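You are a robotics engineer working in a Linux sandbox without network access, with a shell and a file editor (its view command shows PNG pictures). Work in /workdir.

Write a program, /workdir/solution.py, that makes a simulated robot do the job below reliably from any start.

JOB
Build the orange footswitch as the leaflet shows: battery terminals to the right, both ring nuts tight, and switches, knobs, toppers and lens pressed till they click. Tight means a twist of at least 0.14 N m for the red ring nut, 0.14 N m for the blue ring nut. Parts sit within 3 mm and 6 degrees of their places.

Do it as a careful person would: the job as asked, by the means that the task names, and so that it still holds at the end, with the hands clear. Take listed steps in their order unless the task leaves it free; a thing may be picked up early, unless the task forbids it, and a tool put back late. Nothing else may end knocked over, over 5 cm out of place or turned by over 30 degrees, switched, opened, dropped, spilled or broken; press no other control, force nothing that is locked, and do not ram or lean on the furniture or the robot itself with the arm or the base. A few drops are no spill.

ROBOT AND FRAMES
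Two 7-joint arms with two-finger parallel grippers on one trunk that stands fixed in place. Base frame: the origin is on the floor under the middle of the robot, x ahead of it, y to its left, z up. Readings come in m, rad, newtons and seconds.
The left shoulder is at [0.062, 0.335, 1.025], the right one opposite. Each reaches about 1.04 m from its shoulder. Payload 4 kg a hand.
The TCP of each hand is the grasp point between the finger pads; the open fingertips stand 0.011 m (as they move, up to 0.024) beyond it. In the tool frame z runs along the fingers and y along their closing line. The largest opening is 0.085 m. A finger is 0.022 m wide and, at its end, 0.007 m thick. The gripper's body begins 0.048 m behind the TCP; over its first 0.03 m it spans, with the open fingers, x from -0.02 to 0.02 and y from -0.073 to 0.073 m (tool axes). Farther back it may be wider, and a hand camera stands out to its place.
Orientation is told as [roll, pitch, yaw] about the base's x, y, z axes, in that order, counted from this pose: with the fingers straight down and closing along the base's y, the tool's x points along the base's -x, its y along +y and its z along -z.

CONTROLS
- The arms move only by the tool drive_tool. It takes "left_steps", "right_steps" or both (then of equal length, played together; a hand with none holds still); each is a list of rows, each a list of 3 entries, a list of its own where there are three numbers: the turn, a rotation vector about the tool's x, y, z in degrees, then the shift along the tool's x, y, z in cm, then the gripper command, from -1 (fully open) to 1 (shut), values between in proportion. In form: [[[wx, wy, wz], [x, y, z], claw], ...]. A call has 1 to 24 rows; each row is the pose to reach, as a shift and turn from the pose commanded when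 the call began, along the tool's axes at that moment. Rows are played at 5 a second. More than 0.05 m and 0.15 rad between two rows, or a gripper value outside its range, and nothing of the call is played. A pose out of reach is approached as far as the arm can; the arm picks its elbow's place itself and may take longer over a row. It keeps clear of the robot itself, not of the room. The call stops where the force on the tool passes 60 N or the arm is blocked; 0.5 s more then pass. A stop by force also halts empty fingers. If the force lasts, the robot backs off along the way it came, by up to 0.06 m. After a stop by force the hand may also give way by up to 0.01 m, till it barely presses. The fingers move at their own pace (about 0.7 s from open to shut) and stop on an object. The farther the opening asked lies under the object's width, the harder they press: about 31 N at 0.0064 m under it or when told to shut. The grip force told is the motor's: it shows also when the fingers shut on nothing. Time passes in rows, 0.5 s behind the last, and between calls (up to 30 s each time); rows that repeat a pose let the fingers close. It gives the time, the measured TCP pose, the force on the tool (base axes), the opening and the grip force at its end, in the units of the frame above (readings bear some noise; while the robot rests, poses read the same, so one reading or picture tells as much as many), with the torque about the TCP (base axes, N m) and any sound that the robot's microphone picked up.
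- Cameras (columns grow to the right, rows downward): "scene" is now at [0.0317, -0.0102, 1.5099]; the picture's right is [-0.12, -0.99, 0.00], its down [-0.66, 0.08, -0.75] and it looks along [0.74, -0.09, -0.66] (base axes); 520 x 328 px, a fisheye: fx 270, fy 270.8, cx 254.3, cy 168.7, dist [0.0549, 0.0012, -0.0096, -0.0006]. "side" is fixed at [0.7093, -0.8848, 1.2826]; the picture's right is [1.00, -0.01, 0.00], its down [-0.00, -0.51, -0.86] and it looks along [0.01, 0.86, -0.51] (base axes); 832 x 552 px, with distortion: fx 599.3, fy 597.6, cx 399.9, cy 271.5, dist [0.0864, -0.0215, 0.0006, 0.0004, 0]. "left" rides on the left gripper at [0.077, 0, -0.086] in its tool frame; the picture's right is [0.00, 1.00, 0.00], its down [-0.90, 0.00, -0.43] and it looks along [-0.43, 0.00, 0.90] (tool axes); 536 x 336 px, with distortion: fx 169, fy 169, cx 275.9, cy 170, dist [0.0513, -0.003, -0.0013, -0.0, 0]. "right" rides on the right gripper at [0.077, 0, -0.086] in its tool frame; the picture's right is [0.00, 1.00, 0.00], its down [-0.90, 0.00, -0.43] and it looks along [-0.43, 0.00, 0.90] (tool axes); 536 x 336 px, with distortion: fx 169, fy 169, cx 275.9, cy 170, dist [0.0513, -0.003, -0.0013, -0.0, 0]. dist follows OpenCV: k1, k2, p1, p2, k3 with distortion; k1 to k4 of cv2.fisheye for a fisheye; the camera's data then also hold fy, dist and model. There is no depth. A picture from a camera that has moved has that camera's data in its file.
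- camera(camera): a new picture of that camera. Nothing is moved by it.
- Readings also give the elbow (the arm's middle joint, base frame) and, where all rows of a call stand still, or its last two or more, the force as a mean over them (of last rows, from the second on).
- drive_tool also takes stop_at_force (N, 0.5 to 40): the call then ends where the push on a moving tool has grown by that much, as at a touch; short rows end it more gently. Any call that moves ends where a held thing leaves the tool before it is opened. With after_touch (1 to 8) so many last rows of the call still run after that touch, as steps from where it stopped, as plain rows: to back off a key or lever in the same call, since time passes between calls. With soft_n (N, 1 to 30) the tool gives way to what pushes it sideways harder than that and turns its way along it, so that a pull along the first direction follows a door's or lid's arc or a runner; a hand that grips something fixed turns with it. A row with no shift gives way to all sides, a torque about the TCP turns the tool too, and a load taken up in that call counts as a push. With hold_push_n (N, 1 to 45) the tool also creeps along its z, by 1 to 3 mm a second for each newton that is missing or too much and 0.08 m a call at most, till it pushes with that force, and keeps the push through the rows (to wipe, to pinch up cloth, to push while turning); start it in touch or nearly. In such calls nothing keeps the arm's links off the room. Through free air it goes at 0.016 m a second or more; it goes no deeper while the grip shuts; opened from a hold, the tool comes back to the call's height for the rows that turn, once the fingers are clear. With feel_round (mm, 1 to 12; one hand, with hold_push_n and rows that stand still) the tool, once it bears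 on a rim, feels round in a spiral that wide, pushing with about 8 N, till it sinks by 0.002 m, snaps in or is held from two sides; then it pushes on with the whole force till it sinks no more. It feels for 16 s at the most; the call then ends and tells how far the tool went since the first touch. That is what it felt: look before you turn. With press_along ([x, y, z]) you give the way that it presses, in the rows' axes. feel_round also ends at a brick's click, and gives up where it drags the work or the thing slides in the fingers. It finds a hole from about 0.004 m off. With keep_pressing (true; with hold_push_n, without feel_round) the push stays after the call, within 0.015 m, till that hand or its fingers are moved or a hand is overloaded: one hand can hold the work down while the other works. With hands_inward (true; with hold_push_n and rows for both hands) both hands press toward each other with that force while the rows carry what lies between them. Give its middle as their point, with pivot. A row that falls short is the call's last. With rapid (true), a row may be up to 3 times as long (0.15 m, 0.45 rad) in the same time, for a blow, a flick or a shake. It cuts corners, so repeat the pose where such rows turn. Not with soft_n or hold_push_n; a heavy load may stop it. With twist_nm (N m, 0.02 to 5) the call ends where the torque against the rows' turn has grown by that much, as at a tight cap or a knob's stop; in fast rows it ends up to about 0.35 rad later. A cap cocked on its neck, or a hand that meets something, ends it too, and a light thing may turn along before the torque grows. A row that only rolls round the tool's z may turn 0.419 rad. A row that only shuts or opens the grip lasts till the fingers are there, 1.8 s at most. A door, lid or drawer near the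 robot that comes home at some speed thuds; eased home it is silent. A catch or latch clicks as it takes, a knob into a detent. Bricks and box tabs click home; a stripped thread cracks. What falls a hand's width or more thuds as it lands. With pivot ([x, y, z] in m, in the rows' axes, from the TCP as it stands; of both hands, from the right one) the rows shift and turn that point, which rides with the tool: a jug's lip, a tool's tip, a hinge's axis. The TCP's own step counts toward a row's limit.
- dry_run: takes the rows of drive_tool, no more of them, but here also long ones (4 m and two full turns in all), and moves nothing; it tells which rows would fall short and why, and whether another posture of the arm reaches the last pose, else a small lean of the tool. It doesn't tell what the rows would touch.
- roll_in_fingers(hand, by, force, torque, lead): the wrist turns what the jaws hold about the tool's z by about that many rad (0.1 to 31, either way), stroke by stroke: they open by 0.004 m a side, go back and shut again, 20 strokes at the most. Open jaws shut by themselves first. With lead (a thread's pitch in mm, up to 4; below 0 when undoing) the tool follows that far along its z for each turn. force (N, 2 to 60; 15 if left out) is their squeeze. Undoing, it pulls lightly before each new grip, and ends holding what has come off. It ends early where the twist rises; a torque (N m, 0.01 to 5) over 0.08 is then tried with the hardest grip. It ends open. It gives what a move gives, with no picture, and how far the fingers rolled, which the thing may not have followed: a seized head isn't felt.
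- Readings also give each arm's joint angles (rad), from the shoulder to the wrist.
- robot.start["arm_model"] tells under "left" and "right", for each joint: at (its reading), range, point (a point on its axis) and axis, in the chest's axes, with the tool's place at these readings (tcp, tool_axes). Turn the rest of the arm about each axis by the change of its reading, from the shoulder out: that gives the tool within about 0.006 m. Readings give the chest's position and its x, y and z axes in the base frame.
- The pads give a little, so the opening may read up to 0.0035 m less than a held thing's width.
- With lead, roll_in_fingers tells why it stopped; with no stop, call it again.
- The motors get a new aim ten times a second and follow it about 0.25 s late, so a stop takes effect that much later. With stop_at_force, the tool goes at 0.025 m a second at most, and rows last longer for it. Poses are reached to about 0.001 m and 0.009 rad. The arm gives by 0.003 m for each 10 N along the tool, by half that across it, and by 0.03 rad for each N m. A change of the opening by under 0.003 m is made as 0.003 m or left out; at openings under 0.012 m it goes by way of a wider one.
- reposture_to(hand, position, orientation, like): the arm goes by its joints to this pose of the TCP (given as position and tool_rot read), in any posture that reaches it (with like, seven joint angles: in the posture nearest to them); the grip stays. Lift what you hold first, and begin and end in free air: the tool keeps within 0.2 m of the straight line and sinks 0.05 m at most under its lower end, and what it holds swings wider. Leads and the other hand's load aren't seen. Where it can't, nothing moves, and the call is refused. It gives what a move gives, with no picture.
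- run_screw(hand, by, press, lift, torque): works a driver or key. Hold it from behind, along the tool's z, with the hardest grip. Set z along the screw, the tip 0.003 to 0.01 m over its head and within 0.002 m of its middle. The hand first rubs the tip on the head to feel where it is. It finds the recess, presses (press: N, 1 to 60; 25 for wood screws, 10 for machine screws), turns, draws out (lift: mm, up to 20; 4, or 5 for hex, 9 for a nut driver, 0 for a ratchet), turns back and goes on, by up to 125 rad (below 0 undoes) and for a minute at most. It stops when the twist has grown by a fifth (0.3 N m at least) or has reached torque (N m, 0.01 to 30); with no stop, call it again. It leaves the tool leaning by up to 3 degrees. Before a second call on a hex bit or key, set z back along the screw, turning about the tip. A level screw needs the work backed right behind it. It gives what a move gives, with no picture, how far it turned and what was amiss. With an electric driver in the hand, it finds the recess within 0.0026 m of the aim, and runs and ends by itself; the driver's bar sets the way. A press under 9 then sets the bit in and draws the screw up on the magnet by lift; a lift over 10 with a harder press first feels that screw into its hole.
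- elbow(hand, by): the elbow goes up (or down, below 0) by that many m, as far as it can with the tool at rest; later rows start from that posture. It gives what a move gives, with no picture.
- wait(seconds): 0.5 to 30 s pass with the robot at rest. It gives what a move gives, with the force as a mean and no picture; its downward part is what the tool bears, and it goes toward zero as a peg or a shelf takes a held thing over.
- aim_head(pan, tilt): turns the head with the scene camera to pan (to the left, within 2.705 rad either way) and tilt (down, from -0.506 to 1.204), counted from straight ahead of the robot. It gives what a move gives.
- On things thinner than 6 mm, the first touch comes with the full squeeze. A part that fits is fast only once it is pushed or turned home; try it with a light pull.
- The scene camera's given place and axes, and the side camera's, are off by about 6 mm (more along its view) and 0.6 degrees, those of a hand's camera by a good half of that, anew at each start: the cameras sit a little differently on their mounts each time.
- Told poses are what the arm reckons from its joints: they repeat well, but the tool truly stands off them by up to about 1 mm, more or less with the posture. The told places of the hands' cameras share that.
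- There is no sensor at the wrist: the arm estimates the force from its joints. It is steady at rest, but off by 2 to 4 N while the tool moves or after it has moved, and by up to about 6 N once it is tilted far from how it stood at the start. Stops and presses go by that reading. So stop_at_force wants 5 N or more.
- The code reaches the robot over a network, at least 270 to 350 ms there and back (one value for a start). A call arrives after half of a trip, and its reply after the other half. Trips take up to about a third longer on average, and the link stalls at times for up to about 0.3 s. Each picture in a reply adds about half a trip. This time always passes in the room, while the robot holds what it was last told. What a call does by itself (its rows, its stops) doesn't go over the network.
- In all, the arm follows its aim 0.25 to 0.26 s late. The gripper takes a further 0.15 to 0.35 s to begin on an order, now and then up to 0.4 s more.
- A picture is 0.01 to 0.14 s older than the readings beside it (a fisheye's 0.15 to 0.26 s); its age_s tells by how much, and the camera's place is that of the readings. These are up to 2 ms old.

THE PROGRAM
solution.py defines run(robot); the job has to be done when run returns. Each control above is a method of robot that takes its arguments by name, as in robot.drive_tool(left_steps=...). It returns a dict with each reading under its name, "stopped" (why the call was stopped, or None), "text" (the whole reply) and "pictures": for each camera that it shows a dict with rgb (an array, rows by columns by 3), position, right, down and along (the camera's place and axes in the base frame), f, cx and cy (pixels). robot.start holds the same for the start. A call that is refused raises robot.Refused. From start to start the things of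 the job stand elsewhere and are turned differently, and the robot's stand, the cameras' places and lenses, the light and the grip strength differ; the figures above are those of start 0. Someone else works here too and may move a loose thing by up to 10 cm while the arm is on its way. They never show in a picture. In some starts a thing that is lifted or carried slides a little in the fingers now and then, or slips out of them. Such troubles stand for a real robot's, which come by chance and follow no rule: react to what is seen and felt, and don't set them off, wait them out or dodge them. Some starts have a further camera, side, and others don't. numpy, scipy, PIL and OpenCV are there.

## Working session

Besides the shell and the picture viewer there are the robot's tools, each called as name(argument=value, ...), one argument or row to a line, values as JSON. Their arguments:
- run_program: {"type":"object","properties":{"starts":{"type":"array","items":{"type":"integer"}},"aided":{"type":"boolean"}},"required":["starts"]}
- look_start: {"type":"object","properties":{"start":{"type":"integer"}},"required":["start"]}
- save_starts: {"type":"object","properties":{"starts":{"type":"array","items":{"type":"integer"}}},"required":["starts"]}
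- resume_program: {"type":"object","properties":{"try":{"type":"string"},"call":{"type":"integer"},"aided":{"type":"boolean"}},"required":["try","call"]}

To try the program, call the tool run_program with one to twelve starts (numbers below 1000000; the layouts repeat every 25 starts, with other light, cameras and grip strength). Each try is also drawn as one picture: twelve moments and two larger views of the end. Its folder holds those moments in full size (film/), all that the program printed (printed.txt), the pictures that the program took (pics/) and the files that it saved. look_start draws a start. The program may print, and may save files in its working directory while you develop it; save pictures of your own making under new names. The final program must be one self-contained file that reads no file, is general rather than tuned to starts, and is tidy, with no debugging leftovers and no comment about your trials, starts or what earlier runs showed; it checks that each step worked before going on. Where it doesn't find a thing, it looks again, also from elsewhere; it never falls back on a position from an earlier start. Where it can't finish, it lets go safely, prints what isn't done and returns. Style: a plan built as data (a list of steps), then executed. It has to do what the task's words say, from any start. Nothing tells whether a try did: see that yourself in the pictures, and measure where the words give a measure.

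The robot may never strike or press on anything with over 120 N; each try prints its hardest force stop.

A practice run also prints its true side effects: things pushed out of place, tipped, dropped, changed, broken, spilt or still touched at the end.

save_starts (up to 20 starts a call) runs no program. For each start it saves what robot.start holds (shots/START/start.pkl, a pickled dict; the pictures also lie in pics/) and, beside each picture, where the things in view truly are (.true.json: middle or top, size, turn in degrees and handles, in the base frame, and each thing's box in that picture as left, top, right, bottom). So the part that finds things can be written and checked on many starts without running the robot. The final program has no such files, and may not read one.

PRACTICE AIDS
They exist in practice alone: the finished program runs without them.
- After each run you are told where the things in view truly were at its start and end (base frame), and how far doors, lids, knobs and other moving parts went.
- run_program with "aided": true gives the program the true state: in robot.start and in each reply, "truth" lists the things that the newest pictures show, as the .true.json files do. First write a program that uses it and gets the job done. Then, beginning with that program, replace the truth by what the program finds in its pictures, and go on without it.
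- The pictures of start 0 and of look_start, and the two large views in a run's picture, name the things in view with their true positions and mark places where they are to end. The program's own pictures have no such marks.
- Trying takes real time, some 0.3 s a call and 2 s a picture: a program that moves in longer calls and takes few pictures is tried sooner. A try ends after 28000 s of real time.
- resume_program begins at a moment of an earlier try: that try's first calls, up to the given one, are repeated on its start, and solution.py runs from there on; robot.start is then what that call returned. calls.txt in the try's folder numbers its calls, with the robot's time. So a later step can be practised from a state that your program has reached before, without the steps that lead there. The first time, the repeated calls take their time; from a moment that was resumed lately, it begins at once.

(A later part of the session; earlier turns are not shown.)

```bash
cd /workdir/dev; ls; wc -l src/*; cat src/10_base.py src/15_shapes.py
```

```text
ML.pkl
MR.pkl
a.png
b.png
build.py
cal1.py
cal2.py
cal3.py
cal4.py
dbg1.py
det1.py
det2.py
det3.py
ds.py
geo.py
kin.py
lib0.py
lib1.py
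look1.py
look2.py
look3.py
look4.py
look5.py
look6.py
m0.png
m1.png
m2.png
mont.py
old
pl1.py
side1.py
src
t_survey.py
truth.py
truth.txt
tune1.py
tune2.py
vt.py
x_r.pkl
  102 src/10_base.py
   96 src/15_shapes.py
  326 src/20_vision.py
  263 src/25_scene.py
  154 src/30_arm.py
  154 src/40_planner.py
   27 src/50_plan.py
 1122 total
import collections
import functools
import itertools

import cv2
import numpy as np
from scipy.optimize import linear_sum_assignment, linprog
from scipy.spatial import ConvexHull
from scipy.spatial.transform import Rotation

# ------------------------------------------------------------------ geometry

MM = 0.001
DEG = np.pi / 180
EX, EY, EZ = np.eye(3)
HANDS = ("left", "right")


def unit(v):
    return np.asarray(v, float) / (np.linalg.norm(v, axis=-1, keepdims=True) + 1e-12)


def turn(w):
    """Rotation matrix of a rotation vector."""
    return cv2.Rodrigues(np.asarray(w, float))[0]


def turn_of(R):
    return Rotation.from_matrix(R).as_rotvec()


def angle(a, b):
    return float(np.arccos(np.clip(unit(a) @ unit(b), -1, 1)))


def wrap(a, period=2 * np.pi):
    return (a + period / 2) % period - period / 2


def swing(a, b):
    """Rotation vector of the shortest turn from direction a to direction b."""
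    axis = np.cross(a, b)
    if np.linalg.norm(axis) < 1e-9:
        axis = np.cross(a, EX if abs(unit(a)[0]) < 0.9 else EY)
    return unit(axis) * angle(a, b)


def pose(p=(0, 0, 0), R=None):
    T = np.eye(4)
    T[:3, 3] = p
    if R is not None:
        T[:3, :3] = R
    return T


def inv(T):
    return pose(-T[:3, :3].T @ T[:3, 3], T[:3, :3].T)


def apply(T, X):
    return np.asarray(X) @ T[:3, :3].T + T[:3, 3]


def shifted(T, d):
    return pose(T[:3, 3] + d, T[:3, :3])


def nudged(T, x):
    """T shifted by x[:3] and turned about its own origin by x[3:6], both in the outer frame."""
    return pose(T[:3, 3] + x[:3], turn(x[3:6]) @ T[:3, :3])


def spun(a):
    return pose(R=turn(a * EZ))


def heading(v):
    return float(np.arctan2(v[1], v[0]))


def box(x, y, z):
    """Corners of a box; each side is a length or a (from, to) pair, in mm."""
    spans = [s if np.ndim(s) else (-s / 2, s / 2) for s in (x, y, z)]
    return np.array(list(itertools.product(*spans)), float) * MM


def barrel(*rings, at=(0, 0), sides=24):
    """Corners of a body of revolution about z; each ring is (diameter, height), in mm."""
    a = np.arange(sides) * 2 * np.pi / sides
    return np.vstack([np.c_[at[0] + d / 2 * np.cos(a), at[1] + d / 2 * np.sin(a), np.full(sides, z)]
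                      for d, z in rings]) * MM


def skin(corners, spacing):
    """Points on the surface of a convex body, about `spacing` apart."""
    points = [corners]
    for a, b, c in corners[ConvexHull(corners).simplices]:
        n = int(np.ceil(np.linalg.norm([b - a, c - a, c - b], axis=1).max() / spacing * 1.5))
        u, v = np.array([(i, j) for i in range(n + 1) for j in range(n + 1 - i)]).T[..., None] / n
        points.append(a + u * (b - a) + v * (c - a))
    points = np.vstack(points)
    return points[np.unique(np.round(points / spacing), axis=0, return_index=True)[1]]


# ------------------------------------------------------------------ the shapes of things (mm)

class Piece:
    """A convex piece of a thing. It has a colour, or is known by its fine detail ("busy"), or is neither."""

    def __init__(self, corners, colour=None, bore=0):
        self.corners, self.colour, self.bore = corners, colour, bore


class Kind:
    """A rigid shape, upright as it goes into the footswitch, with its origin `middle` over its foot.

    It looks the same after each of `spins` turns about its z. `rests` are the ways it can lie, each
    given by the direction in it that then points up. It counts as upright unless
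    another rest scores better by `steady`. Some things are supplied on a `stand`.
    """

    def __init__(self, pieces, middle=0.0, spins=1, rests=(EZ,), steady=0.02, stand=()):
        self.middle, self.spins, self.steady = middle * MM, spins, steady
        self.rests = [unit(up) for up in rests]
        self.stand = [corners - self.middle * EZ for corners in stand]
        self.pieces = [Piece(p.corners - self.middle * EZ, p.colour, p.bore) for p in pieces]
        self.colour = pieces[0].colour
        self.corners = np.vstack([p.corners for p in self.pieces])
        self.radius = np.linalg.norm(self.corners, axis=1).max()
        self.bores = [[barrel((p.bore, z / MM)) for z in (p.corners[:, 2].min(), p.corners[:, 2].max())]
                      if p.bore else [] for p in self.pieces]

    def skin(self):
        return np.vstack([skin(p.corners, max(2 * MM, self.radius / 25)) for p in self.pieces])

    def apart(self, P, Q):
        """The angle between two poses of the shape, leaving out the turns that make no difference."""
        M = P[:3, :3].T @ Q[:3, :3]
        spin = np.arctan2(M[1, 0] - M[0, 1], M[0, 0] + M[1, 1])
        return np.hypot(angle(M[:, 2], EZ), wrap(spin, 2 * np.pi / self.spins))

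    def lowest(self, R):
        return (self.corners @ R[2]).min()


def leaning(degrees):
    return np.array([np.sin(degrees * DEG), 0, np.cos(degrees * DEG)])


def spot(diameter, z, at=(0, 0)):
    return barrel((diameter, z), (diameter, z + 0.05), at=at, sides=12)


def switch(colour):
    return Kind([Piece(box(20.5, 20.5, (0, 18.5)), colour), Piece(box(20.5, 20.5, (18.5, 20.5))),
                 Piece(barrel((11.5, 20.5), (11.5, 35), sides=12), "busy"),
                 Piece(barrel((9, 35), (9, 50), sides=12), "busy")], 10.25, 4, (EZ, EX))


def nut(colour):
    return Kind([Piece(barrel((23.7, 0), (23.7, 8)), colour, bore=12)], 4, 24, (EZ, EX))


def topper(colour):
    return Kind([Piece(barrel((21.6, 8), (21.6, 10.5), (20, 11.5)), colour), Piece(barrel((20, 0), (20, 8)), colour),
                 Piece(spot(11, -0.05), "recess")], 6, 24, (EZ, -EZ, leaning(80)))


SHAFTS = [(-28, 8), (0, 8), (28, 8)]
BUSHINGS = {"red": (-68, 0), "blue": (68, 0)}
LED = (0, -14)

BATTERY = Kind([Piece(np.vstack([box((-24.3, 21.4), 26, (1, 15)), box((-23, 20.5), 23.5, (0, 16.4))]), "green"),
                Piece(box((9.3, 21.4), 25.6, (16.4, 16.45)), "cap"), Piece(box((21.4, 24.5), 19, (5, 12)))],
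               8.5, 1, (EZ, -EZ, EY, -EY, EX))
CARD = Kind([Piece(box(86, 44, (0, 1.6)), "green"), Piece(barrel((5.5, 1.6), (5.5, 27), at=LED, sides=8))]
            + [Piece(barrel((16, 1.6), (16, 13), at=at, sides=12), "busy") for at in SHAFTS]
            + [Piece(barrel((6, 13), (6, 32), at=at, sides=8)) for at in SHAFTS], 0.8,
            stand=[box((x - 4, x + 4), 58, (-8, 0)) for x in (-19, 19)])
COVER = Kind([Piece(np.vstack([box(185, 56.6, (0, 36)), box(182, 53.6, (38.2, 38.3)), box(179, 50.6, (38.9, 39))]), "orange"),
              Piece(spot(6.5, 39, LED), "hole")]
             + [Piece(spot(7.5, 39, at), "hole") for at in SHAFTS]
             + [Piece(spot(13, 39, at), "hole") for at in BUSHINGS.values()], 19.5, 1, (EZ, EY, -EY, -EZ), 0.1)
WASHER = Kind([Piece(barrel((27, 0), (27, 2)), "white", bore=13)], 1, 24, stand=[barrel((19, -8), (19, 0))])
KNOB = Kind([Piece(barrel((19, 0), (19, 16), (17, 18)), "dark"), Piece(barrel((13.4, 18), (13.4, 18.05)), "cap")],
            9, 24, (EZ, -EZ, EX))
LENS = Kind([Piece(barrel((11.8, 0), (12.6, 9), (11, 11), (7, 12.4), (2, 13)), "yellow")],
            6.3, 24, (EZ, EX, leaning(117)))
PLATE = Kind([Piece(box((x - 14, x + 14), 28, (4, 21)), colour) for colour, (x, _) in BUSHINGS.items()])

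# Fixed things around the plate, in its frame: x to the right, y away from the robot, z over the board.
TABLE_DROP, STAND_HEIGHT = 12 * MM, 8 * MM
BOARD = box((-405, 400), (-148, 132), (-12, 0))
FIXTURES = ([box(206, 72, (0, 3))] + [piece.corners for piece in PLATE.pieces]
            + [box(sorted((76 * side, 115 * side)), 96, (0, 9)) for side in (1, -1)]
            + [box(sorted((12 * side, 27 * side)), 33, (0, 13)) for side in (1, -1)]
            + [barrel((8, 0), (8, 31 if y < 0 else 22.5), at=(x, y), sides=8) for x in (-36, 36) for y in (-14.5, 14.5)])
```

```bash
cd /workdir/dev; cat src/20_vision.py
```

```text
# ------------------------------------------------------------------ the gripper

_LOOK = np.arcsin(0.4303)
MOUNT = pose([0.077, 0, -0.0864], np.array([[0, 1, 0], [-np.cos(_LOOK), 0, -np.sin(_LOOK)],
                                            [-np.sin(_LOOK), 0, np.cos(_LOOK)]]).T)
WIDEST = 0.085


def tip_depth(width):
    """How far the fingertips stand beyond the TCP at this opening."""
    return np.sqrt(0.05715 ** 2 - (width / 2 - 0.0055) ** 2) - 0.0329


def finger_bodies(width):
    """Convex bodies that enclose the two fingers and the palm, in the tool frame."""
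    w, tip = width / 2 / MM, tip_depth(width) / MM
    one = [box(22, (w, w + 7.5), (tip - 38, tip)),
           box(16, (w, w + 15), (tip - 45, tip - 12)),
           np.vstack([box(36, (w + 1, w + 22), (tip - 52, tip - 37)), box(39, (6, 22), (-85, -75)),
                      box(28, (w + 20, w + 32), (tip - 62, tip - 45)), box(28, (30, 64), (-95, -65))])]
    return one + [b * [1, -1, 1] for b in one] + [box(40, 76, (-95, -48))]


def pads(width):
    """The two finger pads as a shape in the tool frame; only their inner edges and tips show clearly."""
    w, tip = width / 2 / MM + 0.2, tip_depth(width) / MM
    a = np.radians([0, 30, 60, 90])
    corner = np.c_[5.7 + 5.3 * np.cos(a), tip - 5.3 + 5.3 * np.sin(a)]
    x, z = np.vstack([[[11, tip - 25]], corner, corner[::-1] * [-1, 1], [[-11, tip - 25]]]).T
    kind = Kind([Piece(np.vstack([np.c_[x, np.full(10, side * y), z] for y in (w, w + 6)]) * MM, "finger")
                 for side in (1, -1)])

    def clear(P):
        x, y, z = (P / MM).T
        return (z > tip - 24) & ((abs(y) < w + 0.01) & (x < 10.9) | (z > tip - 5.4) & (x > 5.6))

    return kind, clear


# ------------------------------------------------------------------ pictures

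BENCH_HEIGHT = 0.757
BOARD_COLOUR = np.array([0.90, 0.73, 0.55])
# Hue from, hue to (degrees) and least saturation, once the board has been balanced to BOARD_COLOUR.
HUES = {"red": (-25, 16, 0.36), "orange": (13, 28, 0.55), "yellow": (38, 65, 0.52),
        "green": (85, 160, 0.27), "teal": (160, 198, 0.25), "blue": (196, 255, 0.24)}
DETAILS = {"cap", "hole", "busy", "recess"}


def ramp(x, at, width):
    return np.clip((x - at) / width + 0.5, 0, 1)


def likeness(rgb, colour):
    """How well each pixel fits the named colour, from 0 to 1."""
    hsv = cv2.cvtColor(np.asarray(rgb, np.float32).reshape(1, -1, 3), cv2.COLOR_RGB2HSV)
    hue, sat, val = np.moveaxis(hsv.reshape(rgb.shape), -1, 0)
    if colour == "dark":
        return ramp(-val, -0.39, 0.16) * ramp(-sat * val, -0.17, 0.06)
    if colour in ("finger", "hole"):
        return ramp(-val, -0.55, 0.45)
    if colour in ("white", "cap"):
        return ramp(-sat, -0.24, 0.14) * ramp(val, 0.55, 0.2)
    low, high, least = HUES[colour]
    off = np.abs(wrap(hue - (low + high) / 2, 360))
    return ramp(-off, -(high - low) / 2, 6) * ramp(sat, least, 0.14) * ramp(val, 0.07, 0.06)


def fill(image, points, value):
    """Paints the convex hull of the points."""
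    hull = cv2.convexHull(np.clip(points, -4000, 4000).astype(np.float32))
    cv2.fillConvexPoly(image, np.round(hull * 8).astype(np.int32), value, shift=3)
    return image


def disc(radius):
    return cv2.getStructuringElement(cv2.MORPH_ELLIPSE, (2 * radius + 1,) * 2)


class Camera:
    """What is known of a hand camera: its true place on the tool and how it renders the board."""

    def __init__(self):
        self.mount, self.board = MOUNT, BOARD_COLOUR * 0.85


class View:
    """A picture of a hand camera, freed of lens distortion and balanced on the board's colour."""

    def __init__(self, picture, camera, width):
        self.camera, self.width = camera, width
        self.focal = np.array([picture["f"], picture.get("fy", picture["f"])])
        self.centre = np.array([picture["cx"], picture["cy"]])
        axes = np.array([picture["right"], picture["down"], picture["along"]]).T
        self.tool = pose(picture["position"], turn(turn_of(axes))) @ inv(MOUNT)
        raw = np.asarray(picture["rgb"], np.float32) / 255
        self.size = np.array(raw.shape[1::-1])
        K = np.vstack([np.c_[np.diag(self.focal), self.centre], EZ])
        source = cv2.initUndistortRectifyMap(K, np.array(picture.get("dist", np.zeros(5)), float), None, K,
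                                             tuple(self.size.tolist()), cv2.CV_32FC2)[0]
        raw = np.clip(cv2.remap(raw, source, None, cv2.INTER_CUBIC, borderMode=cv2.BORDER_REPLICATE), 0, 1)
        self.framed = ((source > 2) & (source < self.size - 3)).all(-1)
        self.free = self.framed & ~self.paint(finger_bodies(width), inv(camera.mount), 3)
        self.balance(raw)
        self.rgb = (raw * (BOARD_COLOUR / camera.board)).astype(np.float32)
        self.maps = {}

    @property
    def eye(self):
        return self.tool @ self.camera.mount

    def balance(self, raw):
        hue, sat, val = np.moveaxis(cv2.cvtColor(raw, cv2.COLOR_RGB2HSV), -1, 0)
        rows, cols = np.mgrid[2:self.size[1]:4, 2:self.size[0]:4].reshape(2, -1)
        x = self.on_level(np.c_[cols, rows], BENCH_HEIGHT)[:, 0]
        tan = ((hue > 18) & (hue < 48) & (sat > 0.2) & (sat < 0.55) & (val > 0.25) & self.free)[rows, cols]
        colours = raw[rows, cols][tan & (x > 0.55) & (x < 0.83)]
        if len(colours) > 150:
            unclipped = colours[colours[:, 0] < 0.98]
            tints = unclipped if len(unclipped) > 60 else colours
            self.camera.board = np.median(tints / tints[:, 1:2], 0) * np.percentile(colours[:, 1], 60)

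    def pixels(self, C):
        """Pixels of points given in the camera's frame."""
        return C[..., :2] / np.maximum(C[..., 2:], 0.004) * self.focal + self.centre

    def project(self, X):
        return self.pixels(apply(inv(self.eye), X))

    def on_level(self, uv, z):
        eye = self.eye
        rays = np.c_[(uv - self.centre) / self.focal, np.ones(len(uv))] @ eye[:3, :3].T
        return eye[:3, 3] + rays * ((z - eye[2, 3]) / np.minimum(rays[:, 2], -1e-3))[:, None]

    def at(self, image, uv):
        """The image's values at these pixels; zero outside it."""
        inside = ((uv > -0.5) & (uv < self.size - 0.5)).all(-1)
        cols, rows = np.moveaxis(np.round(np.where(inside[..., None], uv, 0)).astype(int), -1, 0)
        return image[rows, cols] * inside

    def paint(self, bodies, place, grow):
        """Mask of convex bodies whose frame has this place in the camera's frame."""
        mask = np.zeros(self.size[::-1], np.uint8)
        for corners in bodies:
            fill(mask, self.pixels(apply(place, corners)), 1)
        return cv2.dilate(mask, disc(grow)) > 0

    def map(self, colour):
        """Each pixel's likeness to a colour, to fine detail ("busy"), or to a dark recess in red or blue."""
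        if colour not in self.maps:
            smooth = cv2.GaussianBlur(self.rgb, (0, 0), 0.6)
            if colour == "busy":
                level = np.log(smooth.max(-1) + 0.1)
                slope = np.hypot(cv2.Sobel(level, -1, 1, 0), cv2.Sobel(level, -1, 0, 1)) / 8
                self.maps[colour] = ramp(cv2.blur(slope, (3, 3)), 0.05, 0.06)
            elif colour == "recess":
                coloured = np.maximum(self.map("red"), self.map("blue"))
                level = smooth.max(-1) * coloured
                filled = cv2.morphologyEx(level, cv2.MORPH_CLOSE, disc(6))
                self.maps[colour] = cv2.dilate(ramp(1 - level / (filled + 0.02), 0.14, 0.16), disc(1)) * coloured
            else:
                self.maps[colour] = likeness(smooth, colour)
        return self.maps[colour]

    def sample(self, uv):
        return cv2.remap(self.rgb, uv.astype(np.float32), None, cv2.INTER_LINEAR, borderMode=cv2.BORDER_REPLICATE)


# ------------------------------------------------------------------ matching shapes to pictures

class Sight:
    """How a shape should appear in a view. `place` is its pose in the camera's frame.

    Only the pixels in `free` count, and only the points of the shape that `clear` accepts.
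    """

    def __init__(self, view, kind, place, free, clear=None):
        self.view, self.kind, self.place, self.free, self.clear = view, kind, place, free, clear
        self.colours = [None] + [{"recess": kind.colour, "busy": None, "hole": None}.get(p.colour, p.colour)
                                 for p in kind.pieces]

    def pixels(self, P):
        return self.view.pixels(apply(self.place, P))

    def draw(self):
        """The window that holds the shape, its magnification, and the number of the piece at each place."""
        view, pieces = self.view, self.kind.pieces
        outlines = [self.pixels(p.corners) for p in pieces]
        margin = 2 + 0.005 * view.focal[0] / max(self.place[2, 3], 0.05)
        corners = np.vstack(outlines)
        low = np.clip(corners.min(0) - margin, 0, view.size - 2).astype(int)
        high = np.clip(corners.max(0) + margin, low + 2, view.size).astype(int)
        zoom = int(np.clip(150 // (high - low).max(), 1, 4))
        labels = np.zeros((high - low)[::-1] * zoom, np.uint8)
        eye = inv(self.place)[2, 3]

        def distance(n):
            z = pieces[n].corners[:, 2]
            return max(z.min() - eye, eye - z.max(), 0)

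        def inset(uv):
            uv = (uv - low + 0.5) * zoom - 0.5
            outward = uv - uv.mean(0)
            return uv - 0.45 * outward / (np.linalg.norm(outward, axis=1, keepdims=True) + 1e-9)

        for n in sorted(range(len(pieces)), key=distance, reverse=True):
            fill(labels, inset(outlines[n]), n + 1)
            if pieces[n].bore:
                near, far = (fill(np.zeros_like(labels), inset(self.pixels(ring)), 1) for ring in self.kind.bores[n])
                labels[(near & far) > 0] = 0
        return np.s_[low[1]:high[1], low[0]:high[0]], zoom, labels

    def tally(self):
        """Areas in pixels: where drawing and picture share the shape's colour, where either has it,
        where details are drawn, and where they are found."""
        window, _, labels = self.draw()
        free, own = self.free[window], self.kind.colour

        def share(chosen):
            image = cv2.LUT(labels, np.r_[chosen, np.zeros(256 - len(chosen))].astype(np.float32))
            return cv2.resize(image, free.shape[::-1], interpolation=cv2.INTER_AREA)

        drawn = cv2.GaussianBlur(share([c == own for c in self.colours]), (3, 3), 0.6) * free
        seen = self.view.map(own)[window] * free
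        sums = np.array([(drawn * seen).sum(), (drawn ** 2 + seen ** 2 - drawn * seen).sum(), 0, 0])
        for detail in {p.colour for p in self.kind.pieces} & DETAILS:
            drawn = share([False] + [p.colour == detail for p in self.kind.pieces]) * free
            sums[2:] += drawn.sum(), (drawn * self.view.map(detail)[window]).sum()
        return sums

    def rim(self, corners, spacing=1.5):
        """Points along the outline of a convex body, with their pixels and outward normals."""
        uv = self.pixels(corners)
        first = cv2.convexHull(uv.astype(np.float32), returnPoints=False)[:, 0]
        second = np.roll(first, -1)
        sides = uv[second] - uv[first]
        lengths = np.linalg.norm(sides, axis=1) + 1e-9
        ends = np.cumsum(np.minimum(lengths, 600))
        along = np.arange(spacing / 2, ends[-1], max(spacing, ends[-1] / 250))
        k = np.searchsorted(ends, along)
        t = 1 - (ends[k] - along) / np.minimum(lengths, 600)[k]
        P = corners[first[k]] + t[:, None] * (corners[second[k]] - corners[first[k]])
        return P, self.pixels(P), np.c_[sides[k, 1], -sides[k, 0]] / lengths[k, None]

    def borders(self):
        """Yields the visible borders of each colour: the colour, points, pixels, and normals out of it."""
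        window, zoom, labels = self.draw()
        low, colours = np.array([window[1].start, window[0].start]), np.array(self.colours, object)

        def label(uv):
            cols, rows = np.clip(np.round((uv - low + 0.5) * zoom - 0.5), 0, np.array(labels.shape[::-1]) - 1).astype(int).T
            return labels[rows, cols]

        for n, piece in enumerate(self.kind.pieces):
            for corners, sense in [(piece.corners, 1)] + [(ring, -1) for ring in self.kind.bores[n]]:
                P, uv, normal = self.rim(corners)
                normal = normal * sense
                inner, outer = label(uv - normal), label(uv + normal)
                keep = (inner == n + 1) & (colours[inner] != colours[outer]) & (apply(self.place, P)[:, 2] > 0.02)
                keep &= self.view.at(self.free, uv + 2 * normal) & self.view.at(self.free, uv - 2 * normal)
                if self.clear:
                    keep &= self.clear(P)
                if self.colours[n + 1] is None:
                    colour, normal, keep = self.kind.colour, -normal, keep & (colours[outer] == self.kind.colour)
                else:
                    colour = self.colours[n + 1]
                if keep.any():
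                    yield colour, P[keep], uv[keep], normal[keep]

    def match(self, reach):
        """Seeks each border in the picture, up to `reach` pixels off.

        Returns a row of point, pixel and normal for each find, and how many points were tried.
        """
        steps = np.arange(-reach - 2.5, reach + 2.6, 0.5)
        k = np.arange(5, len(steps) - 5)
        finds, tried = [np.zeros((0, 7))], 0
        for colour, P, uv, normal in self.borders():
            profile = self.view.sample(uv[:, None] + steps[:, None] * normal[:, None])
            sums = np.cumsum(np.c_[np.zeros(len(P)), likeness(profile, colour)], 1)
            drop = ((sums[:, k] - sums[:, k - 4]) - (sums[:, k + 5] - sums[:, k + 1])) / 4
            best = np.argmax(drop * (1 - 0.3 * (steps[k] / reach) ** 2), 1)
            rows, near = np.arange(len(P)), k[best][:, None] + np.arange(-3, 4)
            slope = ((profile[rows[:, None], near + 1] - profile[rows[:, None], near - 1]) ** 2).sum(-1)
            weight = slope ** 2 * np.array([0.2, 0.6, 1, 1, 1, 0.6, 0.2]) + 1e-12
            edge = uv + ((weight * steps[near]).sum(1) / weight.sum(1))[:, None] * normal
            finds.append(np.c_[P, edge, normal][(drop[rows, best] > 0.4) & self.view.at(self.free, edge)])
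            tried += len(P)
        return np.vstack(finds), tried


def score(sights):
    """How well the pictures show the shape: about 0.9 for a match, 0 for nothing."""
    shared, either, detailed, found = sum(sight.tally() for sight in sights) + np.zeros(4)
    return shared / (either + 10) + 0.2 * (found - 0.4 * detailed) / (detailed + 0.02 * either + 1)


def fit(sights, spread, reaches=(5, 3, 2)):
    """Finds the numbers x for which the borders of sights(x) lie on the pictures' edges.

    `spread` tells how far each number may be from zero. Returns x and the share of the borders
    that lies on an edge.
    """
    spread = np.asarray(spread, float)
    x, share = np.zeros(len(spread)), 0.0
    for reach in reaches:
        finds, tried = zip(*[sight.match(reach) for sight in sights(x)])
        if sum(map(len, finds)) < 8:
            return x, 0.0

        def misses(x):
            return np.concatenate([((sight.pixels(f[:, :3]) - f[:, 3:5]) * f[:, 5:]).sum(1)
                                   for sight, f in zip(sights(x), finds)])

        r = misses(x)
        J = np.stack([(misses(x + 1e-5 * e) - r) / 1e-5 for e in np.eye(len(x))], 1)
        step = np.zeros(len(x))
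        for _ in range(6):
            weight = 1 / (1 + ((r + J @ step) / (0.25 * reach)) ** 2)
            step = -np.linalg.solve(J.T @ (J * weight[:, None]) + np.diag(spread ** -2),
                                    J.T @ (weight * r) + x / spread ** 2)
        x = x + step
        share = float((np.abs(r + J @ step) < 1.0).sum() / sum(tried))
    return x, share
```

```bash
cd /workdir/dev; cat src/25_scene.py
```

```text
# ------------------------------------------------------------------ where things are

AREA = np.array([[0.42, -0.76], [1.02, 0.76]])
FOUND = 0.6


class Relief:
    """Heights over the table, in cells of a millimetre."""

    def __init__(self, cells):
        self.cells = cells

    def index(self, X):
        return (X[..., :2] - AREA[0]) / MM

    def at(self, X):
        i = np.clip(np.round(self.index(X)), 0, np.array(self.cells.shape) - 1).astype(int)
        return self.cells[i[..., 0], i[..., 1]]

    def under(self, X):
        """Heights of the cells that the hull of these points covers."""
        low = np.maximum(self.index(X).min(0).astype(int), 0)
        part = self.cells[low[0]:low[0] + 220, low[1]:low[1] + 220]
        covered = part[fill(np.zeros(part.shape, np.uint8), (self.index(X) - low)[:, ::-1], 1) > 0]
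        return covered if covered.size else self.at(X)

    def plus(self, bodies):
        cells = self.cells.copy()
        for X in bodies:
            low = np.maximum(self.index(X).min(0).astype(int) - 1, 0)
            high = np.maximum(self.index(X).max(0).astype(int) + 2, 0)
            part = cells[low[0]:high[0], low[1]:high[1]]
            if part.size:
                np.maximum(part, fill(np.zeros_like(part), (self.index(X) - low)[:, ::-1], X[:, 2].max()), out=part)
        return Relief(cells)

    def rest(self, kind, P):
        """The pose that a shape sinks into from P."""
        for _ in range(2):
            X = apply(P, kind.skin)
            arm, gap = X - P[:3, 3], self.at(X) - X[:, 2]
            near = gap > gap.max() - 0.02
            sink = linprog([1, 0, 0], -np.c_[np.ones(len(X)), arm[:, 1], -arm[:, 0]][near], -gap[near],
                           bounds=[(None, None), (-0.25, 0.25), (-0.25, 0.25)]).x
            P = nudged(P, [0, 0, sink[0], sink[1], sink[2], 0])
        return P

    def widened(self, by):
        return Relief(cv2.dilate(self.cells, disc(by)))


class Thing:
    """A part of the footswitch. `views` are the pictures that show it where it lies now."""

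    def __init__(self, name, kind):
        self.name, self.kind = name, kind
        self.pose, self.views, self.mounted = None, [], False

    def bodies(self):
        return [apply(self.pose, piece.corners) for piece in self.kind.pieces]

    def forget(self):
        self.pose, self.views = None, []


def find_plate(view):
    """The plate's pose from its red and its blue socket, or None."""
    spots = []
    for colour in BUSHINGS:
        _, _, stats, middles = cv2.connectedComponentsWithStats(((view.map(colour) > 0.5) & view.free).astype(np.uint8))
        spots.append(view.on_level(middles[1:][stats[1:, 4] > 60], BENCH_HEIGHT + 0.016))
    poses = [pose([*(red + blue)[:2] / 2, BENCH_HEIGHT], turn(heading(blue - red) * EZ))
             for red, blue in itertools.product(*spots) if abs(np.linalg.norm(blue - red) - 0.136) < 0.015]
    scores = [score([Sight(view, PLATE, inv(view.eye) @ P, view.free)]) for P in poses]
    return poses[np.argmax(scores)] if max(scores, default=0) > FOUND else None


def calibrate(views, plate):
    """Fits a camera's place on its tool, and the plate's pose, to the finger pads and the sockets."""
    fingers = [pads(view.width) for view in views]

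    def unknowns(x):
        return nudged(MOUNT, x[:6]), nudged(plate, np.r_[x[6:9], 0, 0, x[9]])

    def sights(x):
        mount, P = unknowns(x)
        return ([Sight(v, kind, inv(mount), v.framed, clear) for v, (kind, clear) in zip(views, fingers)]
                + [Sight(v, PLATE, inv(v.tool @ mount) @ P, v.free) for v in views])

    x, share = fit(sights, [4 * MM] * 3 + [0.01] * 5 + [3 * MM, 0.05], (12, 8, 5, 3, 2, 2))
    return (*unknowns(x), share)


class Scene:
    """The bench: the plate in its jig, the parts, and the cloth that lies about."""

    def __init__(self, plate, things):
        self.plate, self.things = plate, things
        self.level = plate[2, 3]
        table = Relief(np.full(np.round((AREA[1] - AREA[0]) / MM).astype(int), self.level - TABLE_DROP, np.float32))
        self.ground = table.plus([apply(plate, corners) for corners in [BOARD] + FIXTURES])
        self.cloth = table

    def bodies(self, things):
        return [X for thing in things if thing.pose is not None for X in thing.bodies()]

    def support(self, thing):
        """What the thing may lie on."""
        return self.ground.plus(self.bodies(t for t in self.things if t.mounted and t is not thing))

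    def obstacles(self, thing=None):
        """All that is hard, except this thing."""
        return self.ground.plus(self.bodies(t for t in self.things if t is not thing))

    def mosaic(self, colour, views, X):
        """The colour's mean likeness at the points X over the views."""
        total, weights = np.zeros(X.shape[:-1]), np.full(X.shape[:-1], 1e-3)
        for view in views:
            C = apply(inv(view.eye), X)
            uv = view.pixels(C)
            weight = view.at(view.free, uv) * (C[..., 2] > 0.03) * (0.2 / np.linalg.norm(C, axis=-1)) ** 2
            total += weight * view.at(view.map(colour), uv)
            weights += weight
        return total / weights

    def grid(self, step):
        x, y = (np.arange(low, high, step) for low, high in AREA.T)
        return np.stack(np.broadcast_arrays(x[:, None], y, 0.0), -1)

    def find_cloth(self, views):
        """Cloth reaches as high as every view shows its colour."""
        X = self.grid(4 * MM)
        heights = np.full(X.shape[:2], self.level - TABLE_DROP, np.float32)
        solid = np.ones(heights.shape, bool)
        for z in self.level + np.arange(-0.008, 0.07, 0.012):
            solid &= self.mosaic("teal", views, X + z * EZ) > 0.6
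            heights[solid] = z + 0.008
        heights = cv2.morphologyEx(cv2.medianBlur(heights, 3), cv2.MORPH_CLOSE, np.ones((5, 5)))
        self.cloth = Relief(cv2.resize(heights, self.ground.cells.shape[::-1], interpolation=cv2.INTER_NEAREST))

    def patches(self, kinds, views, support):
        """The middles of the patches on the bench that have the colour of these kinds and are not yet known."""
        step, X = 2 * MM, self.grid(2 * MM)
        X[..., 2] = support.at(X) + max(np.mean([k.middle + STAND_HEIGHT * bool(k.stand) for k in kinds]), 5 * MM)
        mask = self.mosaic(kinds[0].colour, views, X) > 0.28
        mask &= (X[..., 0] > 0.485) & (X[..., 0] < 0.97) & (self.cloth.at(X) < self.level)
        known = self.bodies(t for t in self.things if not t.mounted or t.kind.colour == kinds[0].colour)
        known += [apply(self.plate, p.corners) for p in PLATE.pieces if p.colour == kinds[0].colour]
        mask &= Relief(np.zeros_like(support.cells)).plus(known).widened(3).at(X) == 0
        gap = np.ones((7, 7) if kinds[0].radius > 0.025 and kinds[0].spins == 1 else (3, 3))
        mask = cv2.morphologyEx(mask.astype(np.uint8), cv2.MORPH_CLOSE, gap)
        count, labels = cv2.connectedComponents(mask)
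        sizes = [np.ptp(k.pieces[0].corners, axis=0) for k in kinds]
        least, most = 0.15 * min(s[0] * s[1] for s in sizes), 3 * max(s.max() for s in sizes)
        middles = []
        for n in np.flatnonzero(np.bincount(labels.ravel(), minlength=count) * step ** 2 > least)[1:]:
            middle, sides, _ = cv2.minAreaRect((X[labels == n][:, :2] / MM).astype(np.float32))
            if min(sides) > 4 and max(sides) * MM < most:
                middles.append(np.r_[middle, 0] * MM)
        return middles

    def unhidden(self, view, thing, at):
        """The pixels of the view that can tell of a thing at this point."""
        eye, masked = view.eye, []
        for other in self.things:
            if other is thing or other.pose is None or np.linalg.norm(other.pose[:3, 3] - at) > 0.1 + other.kind.radius:
                continue
            for X in other.bodies():
                in_front = np.linalg.norm(X - eye[:3, 3], axis=1).min() < np.linalg.norm(at - eye[:3, 3])
                if other.kind.colour == thing.kind.colour or in_front and X[:, 2].max() > at[2]:
                    masked.append(X)
        masked += [apply(self.plate, p.corners) for p in PLATE.pieces if p.colour == thing.kind.colour]
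        here, there = apply(inv(self.plate), [at, at + 0.03 * unit(eye[:3, 3] - at)])
        if here[2] < 0 and (np.clip(there, BOARD[0], BOARD[7]) == there)[:2].all():
            masked.append(apply(self.plate, np.clip(here + box(60, 60, 60), BOARD[0], BOARD[7])))
        return view.free & ~view.paint(masked, inv(eye), 1)

    def witness(self, thing, at, views, most=5):
        """A function that gives the sights of the thing in a pose, in the views that show this point best."""
        def distance(view):
            return np.linalg.norm(view.eye[:3, 3] - at)

        around = at + min(thing.kind.radius, 0.02) * np.array([[0, 0, 0], EX, -EX, EY, -EY])
        seeing = [v for v in views if v.at(v.free, v.project(around)).sum() >= 3 and distance(v) < 0.45]
        chosen = [(v, inv(v.eye), self.unhidden(v, thing, at)) for v in sorted(seeing, key=distance)[:most]]
        return lambda P: [Sight(view, thing.kind, back @ P, free) for view, back, free in chosen]

    def settle(self, kind, P, sights, support):
        """Fits a guessed pose, both as resting and freely; returns the better one with its score."""
        def slid(P, reaches):
            x, _ = fit(lambda x: sights(nudged(P, [x[0], x[1], 0, 0, 0, x[2]])), [0.01, 0.01, 0.3], reaches)
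            return nudged(P, [x[0], x[1], 0, 0, 0, x[2]])

        reach = int(np.clip(kind.radius / 0.007, 5, 12))
        resting = slid(P, (reach, 4, 3, 2))
        around = apply(resting, kind.corners)[:, None] + barrel((2 + 0.25 * kind.radius / MM, 0), sides=4)
        even = np.ptp(support.under(around.reshape(-1, 3))) < MM or bool(kind.stand)
        if not even:
            resting = slid(support.rest(kind, resting), (reach, 4, 2))
        x, _ = fit(lambda x: sights(nudged(resting, x)), [0.006] * 3 + [0.2] * 3, (reach, 4, 3, 2))
        free = nudged(resting, x)
        return max([(score(sights(resting)), resting), (score(sights(free)) - (0.1 if even else 0.02), free)],
                   key=lambda option: option[0])

    def best_pose(self, thing, middle, views, support, again=True):
        """Tries the ways in which the thing can lie about a point; returns the best score and pose."""
        kind, middle = thing.kind, middle * [1, 1, 0]
        near = support.under(middle + barrel((2 * min(kind.radius, 0.03) / MM, 0), sides=8))
        levels = [z for z in np.unique(near) if np.mean(near == z) > 0.1]
        levels += [self.level + STAND_HEIGHT] * bool(kind.stand)
        sights = self.witness(thing, middle + (max(levels, default=self.level) + kind.middle) * EZ, views)
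        guesses = []
        for level, up in itertools.product(levels, kind.rests):
            R = turn(swing(up, EZ))
            for yaw in np.arange(0, 360 / (kind.spins if abs(up[2]) > 0.99 else 1), 15) * DEG:
                P = pose(middle + (level - kind.lowest(R)) * EZ, turn(yaw * EZ) @ R)
                guesses.append((score(sights(P)[:3]) - kind.steady * (up[2] < 0.8), P))
        tried, results = [], [(0.0, None)]
        for first, P in sorted(guesses, key=lambda guess: -guess[0]):
            if first < 0.25 or len(tried) == 5:
                break
            if all(kind.apart(P, Q) > 0.7 or abs(Q[2, 3] - P[2, 3]) > 9 * MM for Q in tried):
                tried.append(P)
                value, P = self.settle(kind, P, sights, support)
                results.append((value - kind.steady * (P[2, 2] < 0.8), P))
        best = max(results, key=lambda result: result[0])
        if again and best[0] > 0.4 and np.linalg.norm(best[1][:2, 3] - middle[:2]) > 3 * MM:
            best = max(best, self.best_pose(thing, best[1][:3, 3], views, support, False), key=lambda result: result[0])
        return best

    def search(self, views):
        """Looks in the views for all things whose place isn't known: in all together, then in each by itself."""
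        support = self.support(None)
        for colour in ("orange", "green", "red", "blue", "yellow", "dark", "white"):
            tried = []
            for group in [views] + [[view] for view in views[::-1]] * (len(views) > 1):
                lost = [t for t in self.things if t.pose is None and t.kind.colour == colour]
                if lost:
                    middles = [m for m in self.patches([t.kind for t in lost], group, support)
                               if all(np.linalg.norm(m - old) > 8 * MM for old in tried)]
                    tried += middles
                    self.assign(lost, middles, views, support)

    def assign(self, lost, middles, views, support):
        """Lets things of one colour compete for its patches."""
        results = {kind: [self.best_pose(t, m, views, support) for m in middles]
                   for kind, t in {t.kind: t for t in lost}.items()}
        scores = np.array([[value for value, _ in results[t.kind]] for t in lost]).reshape(len(lost), -1)
        if DEBUG and middles: print(np.round(np.array(middles)[:, :2], 3).tolist(), [t.name for t in lost], scores.round(2).tolist())
        for row, col in zip(*linear_sum_assignment(np.maximum(scores, FOUND), maximize=True)):
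            thing, P = lost[row], results[lost[row].kind][col][1]
            if scores[row, col] > FOUND and not any(
                    t.pose is not None and np.linalg.norm(t.pose[:3, 3] - P[:3, 3]) < 0.012 for t in lost):
                thing.pose, thing.views = P, list(views)
                self.note_stand(thing)

    def note_stand(self, thing):
        foot = thing.pose[2, 3] - thing.kind.middle
        if abs(foot - self.ground.at(thing.pose[:3, 3]) - STAND_HEIGHT) < 3 * MM:
            self.ground = self.ground.plus([apply(thing.pose, corners) for corners in thing.kind.stand])
DEBUG = False
```

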